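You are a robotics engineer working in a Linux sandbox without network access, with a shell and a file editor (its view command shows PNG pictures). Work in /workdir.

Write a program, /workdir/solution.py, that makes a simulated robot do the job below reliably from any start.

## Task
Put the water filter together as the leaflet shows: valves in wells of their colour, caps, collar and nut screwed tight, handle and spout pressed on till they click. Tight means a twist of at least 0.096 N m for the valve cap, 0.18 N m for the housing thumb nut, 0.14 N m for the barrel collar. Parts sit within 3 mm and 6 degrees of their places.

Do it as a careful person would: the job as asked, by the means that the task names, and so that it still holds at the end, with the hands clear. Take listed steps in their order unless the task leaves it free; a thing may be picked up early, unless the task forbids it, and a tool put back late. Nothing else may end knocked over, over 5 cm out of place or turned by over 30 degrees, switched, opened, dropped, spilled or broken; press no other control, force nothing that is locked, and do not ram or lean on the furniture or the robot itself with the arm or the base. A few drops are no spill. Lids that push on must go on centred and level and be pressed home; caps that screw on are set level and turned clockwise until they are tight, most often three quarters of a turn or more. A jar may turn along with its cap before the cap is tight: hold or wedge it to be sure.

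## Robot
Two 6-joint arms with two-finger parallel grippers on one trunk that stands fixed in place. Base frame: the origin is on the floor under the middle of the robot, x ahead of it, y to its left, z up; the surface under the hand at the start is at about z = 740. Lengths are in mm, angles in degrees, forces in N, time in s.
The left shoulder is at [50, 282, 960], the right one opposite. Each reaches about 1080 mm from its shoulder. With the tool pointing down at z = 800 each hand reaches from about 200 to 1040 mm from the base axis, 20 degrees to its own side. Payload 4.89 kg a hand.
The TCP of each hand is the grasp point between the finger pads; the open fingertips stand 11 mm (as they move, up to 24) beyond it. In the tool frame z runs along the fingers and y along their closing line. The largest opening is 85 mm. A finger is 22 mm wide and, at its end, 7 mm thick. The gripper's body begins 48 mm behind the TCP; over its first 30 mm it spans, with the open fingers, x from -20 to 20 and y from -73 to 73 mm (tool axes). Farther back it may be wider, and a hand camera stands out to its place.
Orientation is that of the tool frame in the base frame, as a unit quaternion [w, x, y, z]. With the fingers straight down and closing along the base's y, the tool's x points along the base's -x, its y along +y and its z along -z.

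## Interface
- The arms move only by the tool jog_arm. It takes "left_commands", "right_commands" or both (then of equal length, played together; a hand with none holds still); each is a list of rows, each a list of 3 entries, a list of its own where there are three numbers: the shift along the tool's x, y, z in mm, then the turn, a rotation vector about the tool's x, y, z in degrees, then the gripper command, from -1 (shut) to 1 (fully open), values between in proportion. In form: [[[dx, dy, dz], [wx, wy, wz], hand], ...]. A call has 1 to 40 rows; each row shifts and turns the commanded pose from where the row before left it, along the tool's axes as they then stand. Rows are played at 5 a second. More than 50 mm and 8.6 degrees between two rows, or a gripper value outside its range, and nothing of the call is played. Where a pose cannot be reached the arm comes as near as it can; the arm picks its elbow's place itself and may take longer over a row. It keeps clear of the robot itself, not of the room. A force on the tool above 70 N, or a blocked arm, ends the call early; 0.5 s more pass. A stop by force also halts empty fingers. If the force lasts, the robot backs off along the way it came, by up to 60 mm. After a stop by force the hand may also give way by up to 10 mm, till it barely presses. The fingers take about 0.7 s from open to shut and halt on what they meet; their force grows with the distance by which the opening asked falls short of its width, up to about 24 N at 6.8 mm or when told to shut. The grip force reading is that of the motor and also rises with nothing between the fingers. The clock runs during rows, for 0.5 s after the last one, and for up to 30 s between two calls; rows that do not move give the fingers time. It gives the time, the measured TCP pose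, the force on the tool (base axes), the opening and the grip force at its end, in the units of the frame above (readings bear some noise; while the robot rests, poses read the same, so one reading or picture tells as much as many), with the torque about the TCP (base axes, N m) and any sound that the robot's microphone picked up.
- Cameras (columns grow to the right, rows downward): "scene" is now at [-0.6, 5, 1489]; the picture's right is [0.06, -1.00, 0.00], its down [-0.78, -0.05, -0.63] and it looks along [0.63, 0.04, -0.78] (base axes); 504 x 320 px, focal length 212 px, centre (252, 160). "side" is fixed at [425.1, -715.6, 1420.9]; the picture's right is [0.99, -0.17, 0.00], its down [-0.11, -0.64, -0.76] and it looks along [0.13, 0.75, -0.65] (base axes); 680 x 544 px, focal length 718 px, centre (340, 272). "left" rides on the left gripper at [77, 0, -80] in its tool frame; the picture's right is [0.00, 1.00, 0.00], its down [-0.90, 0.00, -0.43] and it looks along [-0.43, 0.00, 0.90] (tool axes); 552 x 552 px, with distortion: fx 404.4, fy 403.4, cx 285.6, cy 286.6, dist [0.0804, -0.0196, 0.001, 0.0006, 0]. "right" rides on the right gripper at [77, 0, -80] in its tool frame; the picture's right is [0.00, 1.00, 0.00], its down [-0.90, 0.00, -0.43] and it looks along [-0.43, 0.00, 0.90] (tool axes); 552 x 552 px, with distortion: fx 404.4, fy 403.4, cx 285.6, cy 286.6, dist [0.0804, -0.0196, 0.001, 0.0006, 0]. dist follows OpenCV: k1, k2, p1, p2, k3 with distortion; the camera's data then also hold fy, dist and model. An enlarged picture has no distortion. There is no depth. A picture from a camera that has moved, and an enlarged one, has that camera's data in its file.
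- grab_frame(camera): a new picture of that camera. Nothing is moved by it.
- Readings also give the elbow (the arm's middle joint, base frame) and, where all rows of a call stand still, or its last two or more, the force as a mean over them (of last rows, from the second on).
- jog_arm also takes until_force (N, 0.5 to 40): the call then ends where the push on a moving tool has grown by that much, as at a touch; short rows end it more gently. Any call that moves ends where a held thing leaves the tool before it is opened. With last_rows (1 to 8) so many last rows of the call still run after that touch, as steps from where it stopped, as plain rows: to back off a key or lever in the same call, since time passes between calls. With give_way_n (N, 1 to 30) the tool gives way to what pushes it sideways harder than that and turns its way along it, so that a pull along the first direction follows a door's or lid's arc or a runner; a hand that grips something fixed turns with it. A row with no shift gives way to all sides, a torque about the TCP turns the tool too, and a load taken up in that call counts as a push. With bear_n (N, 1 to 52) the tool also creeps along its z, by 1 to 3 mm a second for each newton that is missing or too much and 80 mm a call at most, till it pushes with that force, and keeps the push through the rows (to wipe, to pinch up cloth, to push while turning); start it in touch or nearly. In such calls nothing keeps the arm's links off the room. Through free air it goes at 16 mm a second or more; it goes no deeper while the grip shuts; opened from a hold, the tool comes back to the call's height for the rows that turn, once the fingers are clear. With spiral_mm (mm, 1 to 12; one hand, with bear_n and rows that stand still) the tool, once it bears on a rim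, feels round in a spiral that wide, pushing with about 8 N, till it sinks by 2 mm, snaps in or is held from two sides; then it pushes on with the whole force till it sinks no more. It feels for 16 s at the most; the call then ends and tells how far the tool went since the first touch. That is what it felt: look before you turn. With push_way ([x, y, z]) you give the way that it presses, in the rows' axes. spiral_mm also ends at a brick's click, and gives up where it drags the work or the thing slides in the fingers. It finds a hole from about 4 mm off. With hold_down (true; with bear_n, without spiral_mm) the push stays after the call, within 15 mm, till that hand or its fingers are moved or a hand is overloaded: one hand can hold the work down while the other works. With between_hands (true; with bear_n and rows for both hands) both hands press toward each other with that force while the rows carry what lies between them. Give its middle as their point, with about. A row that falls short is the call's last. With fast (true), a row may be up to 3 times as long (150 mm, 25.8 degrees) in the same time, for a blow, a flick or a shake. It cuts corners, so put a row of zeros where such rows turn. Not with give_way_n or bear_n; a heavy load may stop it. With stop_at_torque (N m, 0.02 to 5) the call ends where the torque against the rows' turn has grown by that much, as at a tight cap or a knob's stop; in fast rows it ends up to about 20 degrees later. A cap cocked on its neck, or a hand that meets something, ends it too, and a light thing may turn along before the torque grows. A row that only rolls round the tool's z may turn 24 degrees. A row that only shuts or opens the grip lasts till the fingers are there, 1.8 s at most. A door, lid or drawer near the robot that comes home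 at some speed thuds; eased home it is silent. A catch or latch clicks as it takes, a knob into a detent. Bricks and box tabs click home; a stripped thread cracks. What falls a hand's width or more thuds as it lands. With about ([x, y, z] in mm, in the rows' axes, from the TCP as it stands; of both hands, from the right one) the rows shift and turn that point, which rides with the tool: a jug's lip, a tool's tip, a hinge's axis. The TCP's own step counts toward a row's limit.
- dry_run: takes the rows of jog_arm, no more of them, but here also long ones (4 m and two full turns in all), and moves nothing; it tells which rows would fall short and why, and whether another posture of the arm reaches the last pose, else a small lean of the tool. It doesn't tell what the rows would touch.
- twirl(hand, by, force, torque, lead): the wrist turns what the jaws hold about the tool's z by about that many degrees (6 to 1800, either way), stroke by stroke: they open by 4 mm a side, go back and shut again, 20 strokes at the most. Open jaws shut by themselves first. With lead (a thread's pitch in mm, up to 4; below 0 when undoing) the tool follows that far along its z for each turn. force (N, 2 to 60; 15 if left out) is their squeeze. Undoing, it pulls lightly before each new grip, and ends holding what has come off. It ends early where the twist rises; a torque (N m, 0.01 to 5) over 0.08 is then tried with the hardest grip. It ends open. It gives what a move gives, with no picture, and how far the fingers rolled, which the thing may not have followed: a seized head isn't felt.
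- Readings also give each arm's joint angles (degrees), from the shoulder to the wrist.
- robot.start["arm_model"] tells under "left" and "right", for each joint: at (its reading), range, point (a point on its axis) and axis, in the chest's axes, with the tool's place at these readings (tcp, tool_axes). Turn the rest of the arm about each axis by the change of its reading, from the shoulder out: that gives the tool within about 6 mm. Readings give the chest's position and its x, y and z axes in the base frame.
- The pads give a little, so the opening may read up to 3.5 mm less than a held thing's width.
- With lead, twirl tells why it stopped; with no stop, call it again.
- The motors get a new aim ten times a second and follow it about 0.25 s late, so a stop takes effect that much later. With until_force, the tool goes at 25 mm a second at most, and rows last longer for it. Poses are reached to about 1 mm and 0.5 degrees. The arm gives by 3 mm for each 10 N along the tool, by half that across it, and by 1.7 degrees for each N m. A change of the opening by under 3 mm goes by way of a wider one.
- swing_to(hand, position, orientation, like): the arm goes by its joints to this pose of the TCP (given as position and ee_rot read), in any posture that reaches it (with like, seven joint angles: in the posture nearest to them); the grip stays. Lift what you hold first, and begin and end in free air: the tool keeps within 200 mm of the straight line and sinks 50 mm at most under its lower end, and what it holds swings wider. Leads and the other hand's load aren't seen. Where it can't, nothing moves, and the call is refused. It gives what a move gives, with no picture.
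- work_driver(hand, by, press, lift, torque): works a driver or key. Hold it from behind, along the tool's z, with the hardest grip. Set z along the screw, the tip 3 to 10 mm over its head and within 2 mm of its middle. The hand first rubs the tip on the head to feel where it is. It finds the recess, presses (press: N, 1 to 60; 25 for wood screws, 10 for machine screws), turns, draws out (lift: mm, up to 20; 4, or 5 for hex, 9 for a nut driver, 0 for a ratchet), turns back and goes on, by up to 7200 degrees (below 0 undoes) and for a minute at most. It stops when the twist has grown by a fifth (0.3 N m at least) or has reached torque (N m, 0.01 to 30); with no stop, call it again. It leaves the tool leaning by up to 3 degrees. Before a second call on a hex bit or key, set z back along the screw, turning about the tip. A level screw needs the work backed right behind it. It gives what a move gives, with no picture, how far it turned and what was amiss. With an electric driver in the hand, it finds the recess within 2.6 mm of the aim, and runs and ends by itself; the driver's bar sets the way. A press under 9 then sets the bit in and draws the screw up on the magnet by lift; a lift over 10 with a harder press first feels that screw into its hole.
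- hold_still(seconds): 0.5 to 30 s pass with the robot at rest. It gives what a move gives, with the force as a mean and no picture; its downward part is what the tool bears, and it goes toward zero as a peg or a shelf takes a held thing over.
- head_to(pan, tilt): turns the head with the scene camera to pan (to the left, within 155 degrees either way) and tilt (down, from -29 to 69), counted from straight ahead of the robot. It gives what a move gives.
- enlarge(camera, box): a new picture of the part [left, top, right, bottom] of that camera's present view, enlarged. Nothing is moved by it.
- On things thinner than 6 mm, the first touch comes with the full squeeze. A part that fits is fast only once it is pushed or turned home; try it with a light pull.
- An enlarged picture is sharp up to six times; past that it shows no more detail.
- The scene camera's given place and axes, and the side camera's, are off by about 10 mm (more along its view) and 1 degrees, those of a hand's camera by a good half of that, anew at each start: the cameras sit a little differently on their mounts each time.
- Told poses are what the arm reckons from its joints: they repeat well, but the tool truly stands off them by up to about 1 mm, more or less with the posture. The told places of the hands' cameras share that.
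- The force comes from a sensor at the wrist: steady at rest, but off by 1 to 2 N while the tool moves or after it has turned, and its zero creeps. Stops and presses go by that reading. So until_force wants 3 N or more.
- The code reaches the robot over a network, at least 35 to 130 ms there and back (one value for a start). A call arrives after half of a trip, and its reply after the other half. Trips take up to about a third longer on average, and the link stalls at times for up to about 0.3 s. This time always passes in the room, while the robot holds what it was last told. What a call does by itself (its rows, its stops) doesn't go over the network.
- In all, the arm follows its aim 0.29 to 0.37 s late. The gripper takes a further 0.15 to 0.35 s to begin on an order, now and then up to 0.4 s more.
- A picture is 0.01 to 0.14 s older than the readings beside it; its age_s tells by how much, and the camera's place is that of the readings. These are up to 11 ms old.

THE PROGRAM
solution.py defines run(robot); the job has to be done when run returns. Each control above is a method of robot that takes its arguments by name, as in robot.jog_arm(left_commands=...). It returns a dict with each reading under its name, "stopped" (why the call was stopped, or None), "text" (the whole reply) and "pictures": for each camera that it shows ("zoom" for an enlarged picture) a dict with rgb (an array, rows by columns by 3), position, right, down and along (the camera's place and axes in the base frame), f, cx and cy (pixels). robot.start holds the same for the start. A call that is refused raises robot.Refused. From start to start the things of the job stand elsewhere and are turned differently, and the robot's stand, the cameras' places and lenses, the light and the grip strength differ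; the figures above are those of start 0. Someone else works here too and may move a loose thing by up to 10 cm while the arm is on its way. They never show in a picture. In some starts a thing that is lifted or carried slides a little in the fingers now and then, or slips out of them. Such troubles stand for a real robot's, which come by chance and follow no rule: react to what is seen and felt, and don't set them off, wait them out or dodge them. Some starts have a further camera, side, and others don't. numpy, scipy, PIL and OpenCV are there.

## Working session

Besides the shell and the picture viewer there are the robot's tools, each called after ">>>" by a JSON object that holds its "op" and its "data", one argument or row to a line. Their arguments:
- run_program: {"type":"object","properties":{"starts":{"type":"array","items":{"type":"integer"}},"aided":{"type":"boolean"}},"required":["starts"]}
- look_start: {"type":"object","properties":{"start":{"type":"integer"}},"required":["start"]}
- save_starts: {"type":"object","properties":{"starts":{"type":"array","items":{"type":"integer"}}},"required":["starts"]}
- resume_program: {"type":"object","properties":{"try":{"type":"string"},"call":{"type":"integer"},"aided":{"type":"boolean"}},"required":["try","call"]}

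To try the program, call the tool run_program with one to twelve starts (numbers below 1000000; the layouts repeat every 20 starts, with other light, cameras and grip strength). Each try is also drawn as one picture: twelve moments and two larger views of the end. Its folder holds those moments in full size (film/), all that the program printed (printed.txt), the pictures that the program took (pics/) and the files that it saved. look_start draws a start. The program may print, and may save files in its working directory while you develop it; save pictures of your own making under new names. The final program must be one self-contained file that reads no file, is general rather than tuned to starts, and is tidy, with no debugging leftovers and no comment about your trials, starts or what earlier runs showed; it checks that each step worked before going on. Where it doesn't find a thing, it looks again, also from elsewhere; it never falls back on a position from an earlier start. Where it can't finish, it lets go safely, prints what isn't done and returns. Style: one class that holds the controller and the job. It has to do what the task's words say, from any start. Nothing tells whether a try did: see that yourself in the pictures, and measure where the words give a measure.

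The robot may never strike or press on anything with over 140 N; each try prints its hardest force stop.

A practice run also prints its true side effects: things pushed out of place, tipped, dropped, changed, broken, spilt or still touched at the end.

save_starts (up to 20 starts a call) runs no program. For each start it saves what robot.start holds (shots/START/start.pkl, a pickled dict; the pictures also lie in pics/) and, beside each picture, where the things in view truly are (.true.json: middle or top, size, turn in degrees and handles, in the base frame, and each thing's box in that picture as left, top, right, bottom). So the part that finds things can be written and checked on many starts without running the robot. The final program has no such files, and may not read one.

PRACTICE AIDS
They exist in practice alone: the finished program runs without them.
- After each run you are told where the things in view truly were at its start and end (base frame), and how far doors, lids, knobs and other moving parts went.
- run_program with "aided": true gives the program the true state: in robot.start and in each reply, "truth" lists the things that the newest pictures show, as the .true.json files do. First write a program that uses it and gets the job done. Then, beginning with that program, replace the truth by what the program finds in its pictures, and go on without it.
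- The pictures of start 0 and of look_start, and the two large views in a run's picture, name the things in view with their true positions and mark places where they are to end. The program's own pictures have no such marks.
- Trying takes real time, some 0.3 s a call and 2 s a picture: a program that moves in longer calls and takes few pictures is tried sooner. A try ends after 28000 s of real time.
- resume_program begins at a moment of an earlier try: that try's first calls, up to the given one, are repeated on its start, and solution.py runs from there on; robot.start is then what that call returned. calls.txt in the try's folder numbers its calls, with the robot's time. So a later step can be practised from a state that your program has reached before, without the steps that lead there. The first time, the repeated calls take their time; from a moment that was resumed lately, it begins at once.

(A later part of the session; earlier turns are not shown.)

```bash
cd /workdir && ./build.sh && cp solution.py /tmp/solution_final1.py && sed -n 1,400p src/e_job.py
```

```text
reached first move
# ---------------------------------------------------------------- the job

STILL = ((0, 0, 0), (0, 0, 0))
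HIGH = TABLE + 215
BEARING = 2.5
DETOUR = 40.0
SURE = 0.55
SLIDE = 30.0
SHIFTS = (0, 0, 45, -45, 90, 20, -70)


class Mishap(Exception):
    """Something did not go as planned."""


def retreat(pose):
    """The way of a hand that has let go: back along the fingers, and up."""
    back = pose @ frame((0, 0, -45))
    return back, at_height(back, max(HIGH + 10, back[2, 3]))


def headroom(kind):
    """How high a part is carried over other things, so that it clears them even if it slides down in the fingers."""
    return max(22.0, min(kind.height - kind.hold, SLIDE) + 5)


def cheapest(plans):
    return min(plans, key=lambda plan: plan.cost, default=Bag(cost=np.inf))


class FilterJob:
    """Drives the robot through the leaflet."""

    def __init__(self, robot):
        self.robot = robot
        self.now = dict(robot.start)
        self.lens = {hand: make_view(robot.start["pictures"][hand]) for hand in ARMS}
        self.mount = {hand: inverse(self.pose(hand)) @ self.lens[hand].told for hand in ARMS}
        self.opening = dict.fromkeys(ARMS, 85.0)
        self.held = dict.fromkeys(ARMS)
        self.wood, self.calibrated = {}, set()
        self.chart = self.base = None
        self.things, self.done, self.sounds, self.tried = [], [], [], []

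    # ------------------------------------------------------------ moving

    def call(self, name, **arguments):
        try:
            reply = getattr(self.robot, name)(**arguments)
        except self.robot.Refused as refusal:
            raise Mishap(f"{name} was refused: {refusal}") from refusal
        self.now.update(reply)
        self.sounds += [line for line in reply["text"].splitlines() if line.startswith("heard")]
        return reply

    def pose(self, hand):
        w, x, y, z = self.now[f"{hand}_ee_rot"]
        return frame(self.now[f"{hand}_position"], Rotation.from_quat([x, y, z, w]).as_matrix())

    def width(self, hand):
        return self.now[f"{hand}_gripper_width"]

    def jog(self, hand, rows, **options):
        """Plays rows of (shift, turn) or (shift, turn, opening) and sees to it that a held part is still there."""
        commands = []
        for shift, turn, *opening in rows:
            self.opening[hand] = min(85.0, *opening or [self.opening[hand]])
            commands.append([[*map(float, shift)], [*map(float, turn)], float(self.opening[hand] / 42.5 - 1)])
        for first in range(0, len(commands), 40):
            reply = self.call("jog_arm", **{f"{hand}_commands": commands[first:first + 40]}, **options)
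            held = self.held[hand]
            if held and (self.width(hand) < 0.5 * held.width or "left the tool" in (reply["stopped"] or "")):
                self.held[hand] = None
                raise Mishap(f"the {held.name} slipped out of the fingers")
            if reply["stopped"]:
                break
        return reply

    def move(self, hand, *goals, stride=45.0, **options):
        way = between(hand, [self.pose(hand), *goals], stride)
        links = [inverse(a) @ b for a, b in zip(way, way[1:])]
        rows = [(link[:3, 3], turn_of(link[:3, :3])) for link in links]
        if max(np.linalg.norm(turn) for _, turn in rows) > 8.5:
            options["fast"] = True
        reply = self.jog(hand, rows + [STILL], **options)
        if reply["stopped"] or np.linalg.norm(self.pose(hand)[:3, 3] - goals[-1][:3, 3]) > 12:
            raise Mishap(f"the {hand} hand did not get to its place ({reply['stopped'] or 'out of reach'})")

    def grip(self, hand, opening):
        self.jog(hand, [(*STILL, opening)])

    def bodies(self, without=None):
        """Shapes and poses of the base with what is on it, and of the loose parts."""
        return [(assembly(self.done), self.base)] + [(KINDS[thing.name].shape, thing.pose)
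                                                     for thing in self.things if thing is not without]

    def heights(self, without=None):
        """A chart of heights: stands and unknown things count as low, the base and the parts are drawn in."""
        heights = np.float32(12 * self.chart.covered * self.chart.usable)
        plate = cv2.convexHull(cells(carry(self.base, PLATE)).round().astype(np.int32))
        cv2.polylines(heights, [plate], True, 0, 6)
        if without and extent(KINDS[without.name], without.pose)[0] < TABLE + 2:
            for point, radius in zip(*rings(KINDS[without.name].shape)):
                stamp(heights, carry(without.pose, point), radius + 6, 0)
        cv2.fillConvexPoly(heights, plate, DECK)
        posts = [(place, 6) for place in carry(self.base, INLET * (0.97, 0, 1))]
        for body, pose in self.bodies(without):
            posts += [(carry(pose, point) + (0, 0, r * np.hypot(*pose[:2, 2])), r) for point, r in zip(*rings(body))]
        for place, radius in sorted(posts, key=lambda post: post[0][2]):
            stamp(heights, place, radius, place[2] - TABLE)
        return TABLE + np.maximum(heights, self.chart.leaflet)

    def travel(self, hand, goal):
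        """Goes to a pose over whatever stands in between, around the leaflet if that is lower."""
        self.park(other(hand))
        start, held, width = self.pose(hand), self.held[hand], max(self.width(hand), self.opening[hand])
        load = carry(held.pose, bulk(KINDS[held.name], 5)) if held else np.zeros((0, 3))
        heights = cv2.dilate(self.heights(), disc(12)) + (headroom(KINDS[held.name]) if held else 20)
        near, far = sorted((start, goal), key=lambda pose: pose[0, 3])
        ways = []
        for corner in ([], [frame((near[0, 3], *far[1:3, 3]), far[:3, :3])]):
            way = between(hand, [at_height(pose, 0) for pose in (start, *corner, goal)], 12, 6)
            spots = np.array([np.vstack([arm_points(hand, pose, width), carry(pose, load)]) for pose in way])
            floor = (np.maximum(lookup(heights, cells(spots), False), TABLE + 50) - spots[..., 2]).max(1)
            floor = np.maximum.accumulate(np.maximum(floor, start[2, 3] if held else HIGH))
            floor = np.r_[floor[2:], floor[-1], floor[-1]]
            ways.append((floor[-1] + 40 * len(corner), [at_height(pose, z) for pose, z in zip(way, floor)]))
        self.move(hand, *min(ways, key=lambda way: way[0])[1], goal, stride=25 if held else 45)

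    def soar(self, hand, goal):
        """Goes to a pose that is above everything on the table."""
        start = self.pose(hand)
        back = min(0.0, 780 / gap(start[:3, 3], ARMS[hand]) - 1) * (start[:2, 3] - ARMS[hand])
        self.move(hand, at_height(start, max(start[2, 3], HIGH)),
                  tool((*start[:2, 3] + back, goal[2, 3]), bearing_of(hand, start)[6]), goal)

    def park(self, hand):
        place = (400, 1.15 * ARMS[hand][1], TABLE + 350)
        if np.linalg.norm(self.pose(hand)[:3, 3] - place) > 20:
            self.soar(hand, tool(place, 0))

    def let_go(self, hand):
        """Opens the fingers a little and draws the hand back and up."""
        self.held[hand] = None
        self.grip(hand, self.width(hand) + (14 if self.opening[hand] == 0 else 0))
        self.move(hand, *retreat(self.pose(hand)), stride=25)

    # ------------------------------------------------------------ looking

    def see(self, hand, points=None):
        """A view from a hand's camera, enlarged to some points if these are given."""
        if points is None:
            picture = self.call("grab_frame", camera=hand)["pictures"][hand]
        else:
            pixels = project(self.lens[hand], carry(inverse(self.pose(hand) @ self.mount[hand]), points))
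            full = np.array(self.lens[hand].free.shape[::-1]) - 1
            side = int(np.clip(np.ptp(pixels, axis=0).max(), 100, full.min()))
            left, top = np.clip((pixels.min(0) + pixels.max(0) - side) / 2, 0, full - side).astype(int).tolist()
            picture = self.call("enlarge", camera=hand, box=[left, top, left + side, top + side])["pictures"]["zoom"]
        view = make_view(picture)
        view.hand, view.tool = hand, self.pose(hand)
        view.pose = view.tool @ self.mount[hand]
        view.free &= 1 - cover(view, view.tool, *finger_hulls(self.width(hand)))
        if hand in self.wood:
            view.colours = colours(view, self.wood[hand])
        return view

    def sweep(self, shift):
        """Pictures of the whole table from above."""
        views = []
        for hand in ARMS:
            self.park(other(hand))
            mine = []
            for x, y, pitch in ((700, 370, 14), (700, 90, 14), (450, 90, 25), (450, 370, 25)):
                place = (x - abs(shift), np.sign(ARMS[hand][1]) * (y + shift), TABLE + 350)
                self.soar(hand, tool(place, 0, pitch - abs(shift) / 6))
                mine.append(self.see(hand))
            self.wood[hand] = np.median([wood_tint(view) for view in mine], axis=0)
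            for view in mine:
                view.colours = colours(view, self.wood[hand])
            views += mine
        return views

    def surround(self, points):
        """Enlarged views of some points from all sides."""
        place, views = points.mean(0), []
        hand = min(ARMS, key=lambda hand: gap(place, ARMS[hand]))
        self.opening[hand], margins = 85.0, self.margins()
        for turn in (-135, -45, 45, 135):
            pose = tool((*place[:2], HIGH + 20), easy_yaw(hand, place) + turn) @ frame((50, 0, 0))
            if self.clears(hand, pose, margins) and not self.crowding(pose, 85, margins):
                self.travel(hand, pose)
                views.append(self.see(hand, points))
        return views

    def spot_base(self, view, guess):
        """The base's fit in one view, within a finger's width of a guess."""
        body, span = assembly(self.done), spread(28, 2)
        tried = [slide([view], body, guess @ upright(0, 0, 0, yaw), lattice(span, span, spread(16, 4)), 2)
                 for yaw in spread(4, 2)]
        return refine([view], body, best_of(tried).pose, (5, 5, 5, 0, 0, 3), 6)

    def find_base(self, views):
        body, places = assembly(self.done), guess_base(chart_table(views)) + [self.base] * (self.base is not None)
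        best = best_of(self.spot_base(view, guess) for guess in places for view in views
                       if edges_in(view, body, inverse(view.pose) @ guess).share > 0.6)
        if best.match < 0.35:
            raise Mishap("the filter base was not seen")
        self.base = at_height(best.pose, TABLE)
        if len(self.calibrated) == len(ARMS):
            self.base = refine(views, body, self.base, (3, 3, 0, 0, 0, 2)).pose

    def calibrate(self, hand):
        """Measures how the hand's camera really sits, from pictures of the base taken all round it."""
        self.park(other(hand))
        place = self.base[:2, 3]
        self.soar(hand, within_reach(hand, tool((*place, TABLE + 320), easy_yaw(hand, place), 20)))
        views = [self.see(hand)]
        for yaw, height in ((80, 190), (0, 190), (-80, 190), (-80, 310)):
            self.move(hand, within_reach(hand, tool((*place, TABLE + height), yaw)))
            views.append(self.see(hand))
        self.solve_mount(hand, views)
        self.calibrated.add(hand)

    def solve_mount(self, hand, views):
        body, seen = assembly([]), [self.spot_base(view, self.base).pose for view in views]
        rough = np.linalg.lstsq(np.vstack([np.c_[-view.pose[:3, :3], np.eye(3, 2)] for view in views]),
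                                np.hstack([pose[:3, 3] - (0, 0, TABLE) for pose in seen]), rcond=None)[0]

        def sight(view):
            return view, body, lambda x: inverse(view.pose @ frame(x[:3], spin(x[3:6]))) @ upright(*x[6:])

        found = fit([sight(view) for view in views], [*rough[:3], 0, 0, 0, *rough[3:], TABLE, heading(seen[2])],
                    [5, 5, 5, 1, 1, 1, 6, 6, 0.01, 2], (14, 10, 8, 6, 4, 3, 2.5))
        if found.match < 0.5:
            raise Mishap(f"the {hand} camera could not be measured")
        self.mount[hand] = self.mount[hand] @ frame(found.x[:3], spin(found.x[3:6]))
        self.base = upright(*found.x[6:])

    def missing(self):
        """Names of the parts that are still to be fitted and whose places are not known."""
        names = [one.name for one in STEPS[len(self.done):]]
        for thing in self.things:
            names.remove(thing.name)
        return names

    def take_stock(self, views):
        """Lists the parts as they are laid out."""
        fits = [(name, found) for name in KINDS for found in find_standing(views, KINDS[name], self.chart, self.base)]
        for name, found in sorted(fits, key=lambda pair: -pair[1].match):
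            apart = all(gap(found.pose[:3, 3], thing.pose[:3, 3]) > 15 for thing in self.things)
            if found.match > 0.45 and apart and name in self.missing():
                self.things.append(Bag(name=name, pose=found.pose))

    def keep_unmoved(self, views):
        """Forgets the parts that are no longer seen in their places."""
        fits = [judge(views, KINDS[thing.name], thing.pose, (1, 1, 0, 0, 0, 1), 2) for thing in self.things]
        self.things = [thing for thing, found in zip(self.things, fits)
                       if found.match > 0.42 and np.linalg.norm(found.x[:2]) < 2.5]

    def atop(self, view, kind):
        """Mask of where a part's colour shows on the filter although the filter has none of it there."""
        mask = view.colours[kind.colour] & silhouette(view, assembly(self.done), self.base)
        for one in self.done:
            if one.kind.colour == kind.colour:
                mask &= 1 - silhouette(view, one.kind.shape, self.site(one, one.seat))
        return cv2.morphologyEx(mask, cv2.MORPH_OPEN, np.ones((7, 7))) * (kind.colour not in BASE_COLOURS)

    def unexplained(self, view, kind):
        """A view for seeking a kind of part, with the leaflet and the known things masked out."""
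        leaflet = sum(charted(view, self.chart.leaflet > height, height) for height in range(0, 270, 15))
        solid, whole = (np.uint8(leaflet + sum(silhouette(view, *body, flats) for body in self.bodies()) == 0)
                        for flats in (False, True))
        atop = self.atop(view, kind)
        free = view.free & (solid | cv2.dilate(atop, np.ones((15, 15))))
        left = view.colours[kind.colour] & cv2.erode(whole, np.ones((5, 5))) | atop
        return Bag(**{**vars(view), "free": free, "colours": {kind.colour: left}})

    def note(self, name, found):
        """Lists a part if its fit is good enough."""
        if found.match > 0.4:
            self.things.append(Bag(name=name, pose=settled(KINDS[name], found.pose)))

    def possible(self, kind, pose):
        """Whether a part at a pose reaches neither into the table nor into the leaflet."""
        points = carry(pose, skin(kind.shape))
        ground = TABLE + np.maximum(lookup(self.chart.leaflet, cells(points), False) - 20, 0)
        return bool((points[:, 2] > ground - 6).all())

    def make_out(self, views, kind, pose):
        """The best fit of a loose part in close views of where it is thought to be."""
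        views = [self.unexplained(view, kind) for view in views]
        if not views:
            return best_of([])
        best = best_of([judge(views, kind, pose), *find_strayed(views, kind, self.chart, self.base)])
        if best.match < SURE + 0.1:
            place = meeting_place(views, kind, self.chart, self.base, carry(pose, kind.shape.middle))
            best = best_of([best, find_propped(views, kind, place)])
        pose = right_way_round(views, kind, best).pose
        return Bag(match=best.match * self.possible(kind, pose), pose=pose)

    def examine(self, name, pose):
        return self.make_out(self.surround(carry(pose, bulk(KINDS[name], margin=25))), KINDS[name], pose)

    def look_on_site(self, one):
        """Lists a step's part if it sits anywhere between the top of its site and its seat, or leans there."""
        kind, fits = one.kind, []
        views = self.surround(np.vstack([carry(self.site(one, level), bulk(kind, margin=15))
                                         for level in (one.seat, one.top)]))
        for level in np.arange(one.seat, one.top + 3, 3) if views else []:
            body = Bag(**{**vars(kind.shape), "hiders": [
                (x - SITES[one.site][0], [(r, z - DECK - level) for r, z in profile])
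                for x, profile in assembly(self.done).lathes]})
            fits.append(judge(views, kind, self.site(one, level), (1.5, 1.5, 2, 3, 3, 3), 3, body))
        if best_of(fits).match < SURE:
            loose = self.make_out(views, kind, self.site(one, (one.seat + one.top) / 2))
            if loose.match > SURE:
                fits.append(loose if len(seeing(views, kind, loose.pose)) > 2 else self.examine(one.name, loose.pose))
        self.note(one.name, best_of(fits))

    def search(self, views, name):
        """Looks for a part that has been moved or has fallen, among what the known things do not explain."""
        kind, places, fits = KINDS[name], [], []
        for found in find_strayed([self.unexplained(view, kind) for view in views], kind, self.chart, self.base):
            middle = carry(found.pose, kind.shape.middle)
            if found.match < 0.2 or len(fits) == 4 or best_of(fits).match > SURE:
                break
            if all(gap(middle, place) > 30 for place in places):
                places.append(middle)
                fits.append(self.examine(name, found.pose))
        self.note(name, best_of(fits))

    def survey(self, one, shift):
        """Finds the base and all parts that are still loose; a part in a hand is put down on the way."""
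        views = self.sweep(shift)
        self.find_base(views)
        for hand in ("right", "left"):
            if hand not in self.calibrated:
                self.calibrate(hand)
        for view in views:
            view.pose = view.tool @ self.mount[view.hand]
        first, self.chart = self.chart is None, chart_table(views)
        if first:
            self.take_stock(views)
        else:
            self.keep_unmoved(views)
        for hand in ARMS:
            if self.held[hand]:
                self.set_aside(hand)
        if one.name in self.missing():
            self.look_on_site(one)
        for name in self.missing():
            self.search(views, name)

    def check_scene(self, view):
        """Makes sure that nothing in view has been moved."""
        for body, pose in self.bodies():
            mask = silhouette(view, body, pose)
            if mask.any() and view.colours["wood"][mask > 0].mean() > 0.85:
                found = refine([view], body, pose, (1, 1, 0, 0, 0, 0))
                if found.share > 0.95 and found.match < 0.2:
                    raise Mishap("something is no longer where it was")

    def site(self, one, height):
        """The pose of a step's part with its bottom at a height over the deck."""
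        return self.base @ frame((SITES[one.site][0], 0, DECK + height))

    def on_site(self, one, pose):
        return gap(pose[:3, 3], self.site(one, 0)[:3, 3]) < 8 and tilt_of(pose) < 12

    # ------------------------------------------------------------ fetching

    def margins(self, without=None):
        """The chart of heights as it is, and grown by a little, by more and by much."""
        heights = self.heights(without)
        return [cv2.dilate(heights, disc(side)) + top for side, top in ((0, 0), (3, 1), (9, 3), (21, 6))]

    def crowding(self, pose, opening, margins, shifts=(0, 0, 0)):
        """How much of the hand would be in things, or close to them, at a pose or at some shifts of it."""
        spots = carry(pose, hand_points(round(opening))) + np.asarray(shifts)[..., None, :]
        return sum(weight * np.clip(lookup(chart, cells(spots), False) - spots[..., 2], 0, 5).sum(-1)
                   for chart, weight in zip(margins, (2, 0.5, 0.1, 0.01)))

    def clears(self, hand, pose, margins):
        """Whether an arm can come down to a pose with its wrist clear of all things and of a wall behind the table."""
        wrist = wrist_points(hand, pose)
        return (all(reaches(hand, each) for each in (pose, at_height(pose, HIGH), retreat(pose)[1]))
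                and (lookup(margins[-1], cells(wrist), False) + 8 < wrist[:, 2]).all()
                and max(*wrist[:, 0] + 30, carry(pose, hand_points(85))[:, 0].max() + 15) < self.chart.edge)

    def plan(self, one, thing, pose, grasp, width, slack, cost, margins):
        """A grasp as a plan for each hand that can take it; one like a grasp already tried costs more."""
        site = self.site(one, 230)[:3, 3]
        cost += sum(60 for tried in self.tried if gap(tried[:3, 3], grasp[:3, 3]) < 30
                    and np.linalg.norm(turn_of(tried[:3, :3].T @ grasp[:3, :3])) < 28)
        for hand in ARMS:
            if self.clears(hand, grasp, margins):
                effort = max(gap(grasp[:3, 3], ARMS[hand]), gap(site, ARMS[hand])) / 100
                yield Bag(cost=cost + effort + abs(wrist_turn(hand, grasp)) / 300, hand=hand, thing=thing, pose=pose,
                          grasp=grasp, width=width, opening=min(width + slack, 85.0))
```

```bash
cd /workdir && sed -n 401,760p src/e_job.py
```

```text
    def ready_plans(self, one, thing):
        """Plans to take a standing part so that it can go straight to its site."""
        kind, margins, site = one.kind, self.margins(without=thing), self.site(one, 230)[:3, 3]
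        for grasp in top_grasps(kind, thing.pose) if tilt_of(thing.pose) < 12 else []:
            askew = 10 * abs((inverse(grasp) @ thing.pose)[1, 0]) * len(kind.shape.tubes)
            cost = self.crowding(grasp, kind.width + 16, margins) + 180 - tilt_of(grasp) + askew
            yield from (plan for plan in self.plan(one, thing, thing.pose, grasp, kind.width, 16, cost, margins)
                        if reaches(plan.hand, tool(site, easy_yaw(plan.hand, site))))

    def moving_plans(self, one, thing):
        """Plans to take a part in any way, to carry it to where there is room and if possible to stand it up."""
        kind, margins = one.kind, self.margins(without=thing)
        for pose, axes, width, places, costs in any_grasps(kind, thing.pose):
            turn = frame(axes=axes)
            held = inverse(turn) @ pose
            costs = costs + (tilt_of(tool((0, 0, 0), 0, resting_pitch(kind, held)) @ held) / 5
                             + (180 - tilt_of(axes)) / 30 + 6 * abs(axes[2, 1]))
            way = places[:, None] + np.outer((0, 20, 60) if abs(axes[2, 1]) > 0.1 else [0], way_out(turn))
            for slack, risk in ((16, 0), (8, 4)):
                total = costs + risk + self.crowding(turn, width + slack, margins, way).max(1)
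                grasp = frame(places[total.argmin()], axes)
                yield from self.plan(one, thing, pose, grasp, width, slack, total.min(), margins)

    def pick(self, plan):
        """Takes hold of a part, after a look from high up and one from close by."""
        hand, thing, grasp = plan.hand, plan.thing, plan.grasp
        kind, out = KINDS[thing.name], way_out(plan.grasp)
        depth = extent(kind, plan.pose)[1] - carry(grasp, lattice((-11, 11), [0], [tips(plan.width)]))[:, 2].min()
        above = frame((depth + 25) * out) @ grasp
        self.opening[hand] = 85.0
        self.travel(hand, at_height(above, max(HIGH, above[2, 3])))
        self.check_scene(self.see(hand))
        self.things = [rest for rest in self.things if rest is not thing]
        self.tried.append(grasp)
        self.opening[hand] = plan.opening
        self.move(hand, above)
        view = self.see(hand, carry(plan.pose, bulk(kind, margin=10)))
        near = slide([view], kind.shape, plan.pose, lattice(spread(9, 1), spread(9, 1), [0]), 0.8)
        found = best_of(refine_part([view], kind, pose, (3, 3, 0, 0, 0, 3), reach)
                        for pose, reach in ((plan.pose, 3), (near.pose, 1.5)))
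        if found.match < 0.25:
            raise Mishap(f"the {thing.name} is no longer where it was")
        grasp = frame(carry(found.pose, kind.shape.middle) - carry(plan.pose, kind.shape.middle)) @ grasp
        self.move(hand, frame((depth + 10) * out) @ grasp, grasp, stride=5, until_force=10)
        self.grip(hand, 0)
        if not -6 < self.width(hand) - plan.width < 4 or self.width(hand) < 2:
            raise Mishap(f"the fingers did not get hold of the {thing.name}")
        self.held[hand] = Bag(name=thing.name, width=self.width(hand),
                              pose=squared(inverse(self.pose(hand)) @ found.pose))

    def free_spot(self, hand):
        """The tool's pose for setting the held part down where there is room to take it up again."""
        held, margins, best = self.held[hand], self.margins(), (np.inf, None)
        kind = KINDS[held.name]
        rest = tool((0, 0, 0), 0, resting_pitch(kind, held.pose))
        corners = carry(rest, lattice((-11, 11), [0], [tips(held.width) + 1]))
        rest = raised(rest, TABLE - min(extent(kind, rest @ held.pose)[0], *corners[:, 2]))
        room = CELL * cv2.distanceTransform((margins[0] == TABLE) & self.chart.usable, cv2.DIST_L2, 3)
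        spots = lattice(range(330, 880, 40), spread(480, 40), [0])
        for spot, space in zip(spots, lookup(room, cells(spots), False)):
            for yaw in range(0, 360, 30) if space > kind.radius + 25 else []:
                poses = [upright(*spot, yaw) @ rest]
                if tilt_of(rest @ held.pose) > 12:
                    poses.append(tool(spot + (0, 0, TABLE + 25), aim_of(poses[0] @ held.pose), 50))
                if all(self.clears(hand, each, margins) for each in poses):
                    shared = reaches(other(hand), tool((*spot[:2], HIGH), easy_yaw(other(hand), spot)))
                    cost = (sum(self.crowding(each, held.width + 16, margins) for each in poses)
                            + max(0, abs(wrist_turn(hand, poses[-1])) - 120) / 10 + max(0, 110 - space) / 10
                            + gap(spot, self.pose(hand)[:3, 3]) / 300 + 2 * (not shared))
                    best = min(best, (cost, poses[0]), key=lambda pair: pair[0])
        if best[1] is None:
            raise Mishap(f"there is no room to put the {held.name} down")
        return best[1]

    def set_aside(self, hand):
        """Puts the held part down on a free spot of the table, as upright as the grasp allows."""
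        held, goal = self.held[hand], self.free_spot(hand)
        self.travel(hand, raised(goal, headroom(KINDS[held.name])))
        floor = (goal @ held.pose)[2, 3] - TABLE - DECK
        self.sink(hand, floor - 6, 4, [floor, floor - 5])
        pose = on_table(KINDS[held.name], self.pose(hand) @ held.pose)
        self.let_go(hand)
        if tilt_of(pose) < 12:
            self.things.append(Bag(name=held.name, pose=settled(KINDS[held.name], pose)))
        else:
            self.note(held.name, self.examine(held.name, pose))

    def fetch(self, one):
        """Takes a step's part, a stray one first, into a hand that reaches its site, and tells which hand."""
        for _ in range(5):
            things = [thing for thing in self.things if thing.name == one.name]
            strays = [thing for thing in things if tilt_of(thing.pose) > 12 or thing.pose[2, 3] > TABLE + DECK - 4]
            plan = ready = cheapest(plan for thing in strays or things for plan in self.ready_plans(one, thing))
            if ready.cost > DETOUR and not any(self.on_site(one, thing.pose) for thing in things):
                moving = cheapest(plan for thing in strays or things for plan in self.moving_plans(one, thing))
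                plan = moving if moving.cost + DETOUR < ready.cost else ready
            if plan.cost == np.inf:
                raise Mishap(f"no {one.name} was found within reach")
            self.pick(plan)
            if plan is not ready or not self.on_site(one, plan.pose):
                self.move(plan.hand, frame(25 * way_out(plan.grasp)) @ self.pose(plan.hand), stride=10)
            if plan is ready:
                self.tried.clear()
                return plan.hand
            self.set_aside(plan.hand)
        raise Mishap(f"the {one.name} could not be stood up")

    # ------------------------------------------------------------ fitting

    def working_yaw(self, hand, one):
        """A yaw of the hand that keeps the fingers off the site's neighbours and the camera's view clear."""
        place, along = self.site(one, 0)[:3, 3], heading(self.base)
        if one.kind.shape.tubes:
            return along - heading(DOWN @ self.held[hand].pose[:3, :3])
        offsets = {"red well": (40, 0, -30), "blue well": (220, 140)}.get(one.site, (140, -140, 40, -40))
        yaws = [along + offset for offset in offsets if abs(wrap(along + offset - easy_yaw(hand, place))) < 160]
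        return yaws[0] if "well" in one.site else min(yaws, key=lambda yaw: abs(wrap(yaw)))

    def holding_at(self, hand, one, level):
        """The tool's pose that has the held part upright over its site, at a level."""
        held, place = self.held[hand].pose, self.site(one, level)[:3, 3]
        axes = tool(place, self.working_yaw(hand, one))[:3, :3]
        axes = spin(np.degrees(np.cross(axes @ held[:3, 2], (0, 0, 1)))) @ axes
        return frame(place - axes @ held[:3, 3], axes)

    def level(self, hand):
        """Height of the held part's bottom over the deck."""
        return (self.pose(hand) @ self.held[hand].pose)[2, 3] - TABLE - DECK

    def measure_hold(self, hand, view):
        """Finds how the part sits in the fingers, in which it may have slid or tilted."""
        held, kind = self.held[hand], KINDS[self.held[hand].name]
        view = Bag(**{**vars(view), "pose": self.mount[hand], "free": view.free | bool(kind.shape.tubes)})
        shifts = lattice(spread(6, 1), [0], np.arange(-4, headroom(kind) - 4))
        tried = {tilt: slide([view], kind.shape, frame(axes=spin((0, tilt, 0))) @ held.pose, shifts, 0.8)
                 for tilt in spread(12, 3)}
        straight, tilted = (best_of(refine_part([view], kind, pose, (1.5, 1, 1.5, 0, tilt, 3 * len(kind.shape.tubes)))
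                                    for pose in (held.pose, near.pose))
                            for near, tilt in ((tried[0], 0), (best_of(tried.values()), 2)))
        found = tilted if tilted.match > straight.match + 0.15 else straight
        if found.match < 0.25:
            raise Mishap(f"the {held.name} could not be made out in the fingers")
        held.pose = found.pose

    def offer(self, hand, one):
        """Brings the held part right over its site, measuring both in one picture."""
        kind = one.kind
        self.travel(hand, self.holding_at(hand, one, one.top + headroom(kind)) @ frame((-0.8 * kind.radius, 0, 0)))
        view = self.see(hand, np.vstack([carry(self.site(one, one.top - 8), lattice(*[(-20, 20)] * 3)),
                                         carry(self.pose(hand) @ self.held[hand].pose, bulk(kind))]))
        self.measure_hold(hand, view)
        view.free &= 1 - cv2.dilate(silhouette(view, kind.shape, view.tool @ self.held[hand].pose), np.ones((9, 9)))
        found = refine([view], assembly(self.done, one.site), self.base, (2, 2, 0, 0, 0, 0), 4)
        if found.match < 0.25:
            raise Mishap(f"the {one.site} is not where it was")
        self.base = found.pose
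        self.move(hand, self.holding_at(hand, one, one.top + 8))

    def settle(self, hand, one):
        """Nudges the hand until the held part is within a hair of its site's axis."""
        for _ in range(4):
            miss = (self.site(one, self.level(hand)) - self.pose(hand) @ self.held[hand].pose)[:3, 3]
            if np.linalg.norm(miss) < 0.35:
                return
            self.jog(hand, [(0.7 * miss @ self.pose(hand)[:3, :3], (0, 0, 0))])

    def sink(self, hand, goal, force, gates):
        """Lowers the held part toward a level, slowly at the gates, until it pushes with a force."""
        level, rows = self.level(hand), []
        down = -self.pose(hand)[2, :3]
        while level > goal + 0.05:
            stride = 1.2 if any(-2 < level - gate < 6 for gate in gates) else 4.5
            rows.append((down * min(stride, level - goal), (0, 0, 0)))
            level -= stride
        self.jog(hand, rows + [STILL], until_force=force)

    def lower(self, hand, one, goal, enough):
        """Sinks the part until it is low enough, feeling round for the mouth wherever it catches."""
        force, stalls = 5, 0
        while self.level(hand) > enough:
            before = self.level(hand)
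            self.sink(hand, goal, force, [*one.gates, one.seat])
            if self.level(hand) > max(enough, before - 1.5):
                stalls += 1
                if stalls > 3:
                    raise Mishap(f"the {one.name} does not go onto the {one.site}")
                self.jog(hand, [STILL] * 2, bear_n=8, spiral_mm=1.5 + stalls)
                if self.level(hand) > max(enough, before - 3):
                    points = carry(self.pose(hand) @ self.held[hand].pose, bulk(one.kind, margin=12))
                    self.measure_hold(hand, self.see(hand, points))
            force = 8

    def insert(self, hand, one):
        """Lowers the part to where it is let go, screwed or pressed."""
        for gate in one.gates:
            if self.level(hand) > gate - 1:
                self.lower(hand, one, gate + 3, gate + 5)
                self.settle(hand, one)
        goal = one.free_at or one.seat + (one.thread.pitch * one.thread.turns if one.thread else 0)
        self.lower(hand, one, goal - (0 if one.free_at else 2), one.top - 3 if one.snaps else goal + 1.5)

    def press(self, hand, one):
        """Pushes the held part down, harder each time, until it clicks."""
        for force in (10, 20, 30, 40):
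            if any("snap" in sound or "click" in sound for sound in self.sounds):
                return
            self.sink(hand, one.seat - 2 - 0.3 * force, force, [one.seat, one.seat - 8])
        if self.level(hand) > one.seat + 1.5:
            raise Mishap(f"the {one.name} does not click home")

    def stroke_range(self, hand, one):
        """The wrist's turn at the start of a stroke, and its length; at the wells the fingers keep off the barrel."""
        if "well" not in one.site:
            return 160, 320
        askew = (bearing_of(hand, self.pose(hand))[6] - heading(self.base) + 90) % 180 - 90
        middle = wrist_turn(hand, self.pose(hand)) - askew
        return min(middle + 44, 165), min(middle + 44, 165) - max(middle - 44, -165)

    def twist(self, hand, one, rows, limit):
        """Plays rows that turn the gripped part, and tells the twist at their end, or the limit that stopped them."""
        reply = self.jog(hand, rows, stop_at_torque=limit)
        if abs(self.width(hand) - one.kind.width) > 5 or reply["stopped"] and "torque" not in reply["stopped"]:
            raise Mishap(f"the fingers lost the {one.name} while turning it")
        return limit if reply["stopped"] else reply[f"{hand}_ft_torque"][2]

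    def regrip(self, hand, one, start, left):
        """Takes a new hold, with the wrist at a stroke's start, of a part that has some degrees left to go."""
        pose, kind = self.pose(hand), one.kind
        height = self.site(one, one.seat + one.thread.pitch * left / 360 + kind.hold + tips(kind.width))[2, 3]
        self.jog(hand, [(*STILL, kind.width + 11), advancing(pose[2, 3] - height),
                        *rolling(wrist_turn(hand, pose) - start), (*STILL, 0)])

    def screw(self, hand, one, left):
        """Runs the held part some degrees down its thread, to shortly before its end, and tightens it."""
        middle = carry(self.pose(hand) @ self.held[hand].pose, (0, 0, one.kind.hold + tips(one.kind.width)))
        self.held[hand] = None
        self.grip(hand, one.kind.width + 11)
        self.move(hand, tool(middle, bearing_of(hand, self.pose(hand))[6]))
        start, span = self.stroke_range(hand, one)
        for _ in range(40):
            if left < 50:
                break
            self.regrip(hand, one, start, left)
            stroke = rolling(min(span, left - 40), one.thread.pitch)
            self.twist(hand, one, [advancing(BEARING), *stroke, STILL, advancing(-BEARING)], 0.3 + span / 1000)
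            left -= start - wrist_turn(hand, self.pose(hand))
        self.tighten(hand, one, start, span)

    def wring(self, hand, one, angle):
        """Turns the gripped part in small steps, no further than till it is firm; tells the greatest twist.

        The hand bears down a little, and anew whenever it feels a pull, so that the base does not turn along.
        """
        twists, bear = [0.0], True
        while angle > 0 and twists[-1] < one.thread.firm:
            turn = min(angle, one.thread.nudge if twists[-1] > one.thread.tight else 4)
            twists.append(self.twist(hand, one, [advancing(BEARING / 2)] * bear + rolling(turn), 1.0))
            angle, bear = angle - turn, bool(self.now[f"{hand}_force"][2] < -1.5)
        return max(twists)

    def tighten(self, hand, one, start, span):
        """Turns on until the part is firm; fingers that slip before that make the more strokes the weaker they are."""
        peaks = []
        for count in range(18):
            back = 7 * (count % 4)
            self.regrip(hand, one, start - back, 0)
            peaks.append(self.wring(hand, one, min(span - back, 60)))
            if peaks[-1] >= one.thread.firm or sum(max(peak - one.thread.tight, 0) for peak in peaks) > 2:
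                break
        if max(peaks[-2:]) < one.thread.tight + 0.03:
            raise Mishap(f"the {one.name} does not get tight")

    def inspect(self, hand, one):
        """Looks whether a step's part has stayed in its seat, and where the base now is."""
        view = self.see(hand)
        found = refine([view], assembly(self.done + [one]), self.base, (3, 3, 0, 0, 0, 2), 6)
        if found.match > 0.3:
            self.base = found.pose
        found = refine([view], assembly(self.done + [one], one), self.base, (0.3, 0.3, 2, 0, 0, 0))
        if found.match < 0.22 or not -4.5 < found.x[2] < 3:
            raise Mishap(f"the {one.name} was not seen in its seat")

    def install(self, one):
        """Does a step of the leaflet; a part that is already on its site is taken on from there."""
        there = [thing for thing in self.things if thing.name == one.name and self.on_site(one, thing.pose)]
        above = there[0].pose[2, 3] - self.site(one, one.seat)[2, 3] if there else np.inf
        if above < 2 and not (one.thread or one.snaps):
            self.things = [thing for thing in self.things if thing is not there[0]]
            return
        hand = self.fetch(one)
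        if not self.on_site(one, self.pose(hand) @ self.held[hand].pose):
            above = np.inf
            self.offer(hand, one)
            self.sounds.clear()
        self.insert(hand, one)
        if one.thread:
            self.screw(hand, one, 360 * min(one.thread.turns, (above - 0.5) / one.thread.pitch))
        if one.snaps:
            self.press(hand, one)
        self.let_go(hand)
        self.inspect(hand, one)

    # ------------------------------------------------------------ the whole

    def back_out(self, one):
        """Raises the hands after a mishap; a part that is well onto its site, or may be fast on it, is left there."""
        caught = one.top + 5 if one.thread or one.snaps else one.gates[0] - 3
        for hand in ARMS:
            pose, held = self.pose(hand), self.held[hand]
            with suppress(Mishap):
                if held and not (self.on_site(one, pose @ held.pose) and self.level(hand) < caught):
                    self.move(hand, at_height(pose, max(pose[2, 3], HIGH + 40)), stride=15)
                elif held or pose[2, 3] < HIGH - 5:
                    self.let_go(hand)
            if not self.held[hand]:
                self.opening[hand] = 85.0

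    def persist(self, one):
        """Tries a step until it has worked, with a new look at the table, from elsewhere, after each mishap."""
        for attempt, shift in enumerate(SHIFTS):
            try:
                if attempt:
                    self.back_out(one)
                if attempt or self.chart is None:
                    self.survey(one, shift)
                self.install(one)
                return True
            except Mishap as mishap:
                print(f"{one.name}: {mishap}")
        return False

    def clear_hands(self, one):
        """Puts down what a hand still holds and takes both hands away from the work."""
        try:
            self.back_out(one)
            for hand in ARMS:
                if self.held[hand]:
                    self.set_aside(hand)
            for hand in ARMS:
                self.park(hand)
        except Mishap as mishap:
            print(f"The hands could not be cleared: {mishap}")

    def work(self):
        for one in STEPS:
            self.sounds.clear()
            if not self.persist(one):
                print("Not done:", ", ".join(f"{rest.name} on the {rest.site}" for rest in STEPS[len(self.done):]))
                break
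            self.done.append(one)
        self.clear_hands(one)


def run(robot):
    FilterJob(robot).work()
```

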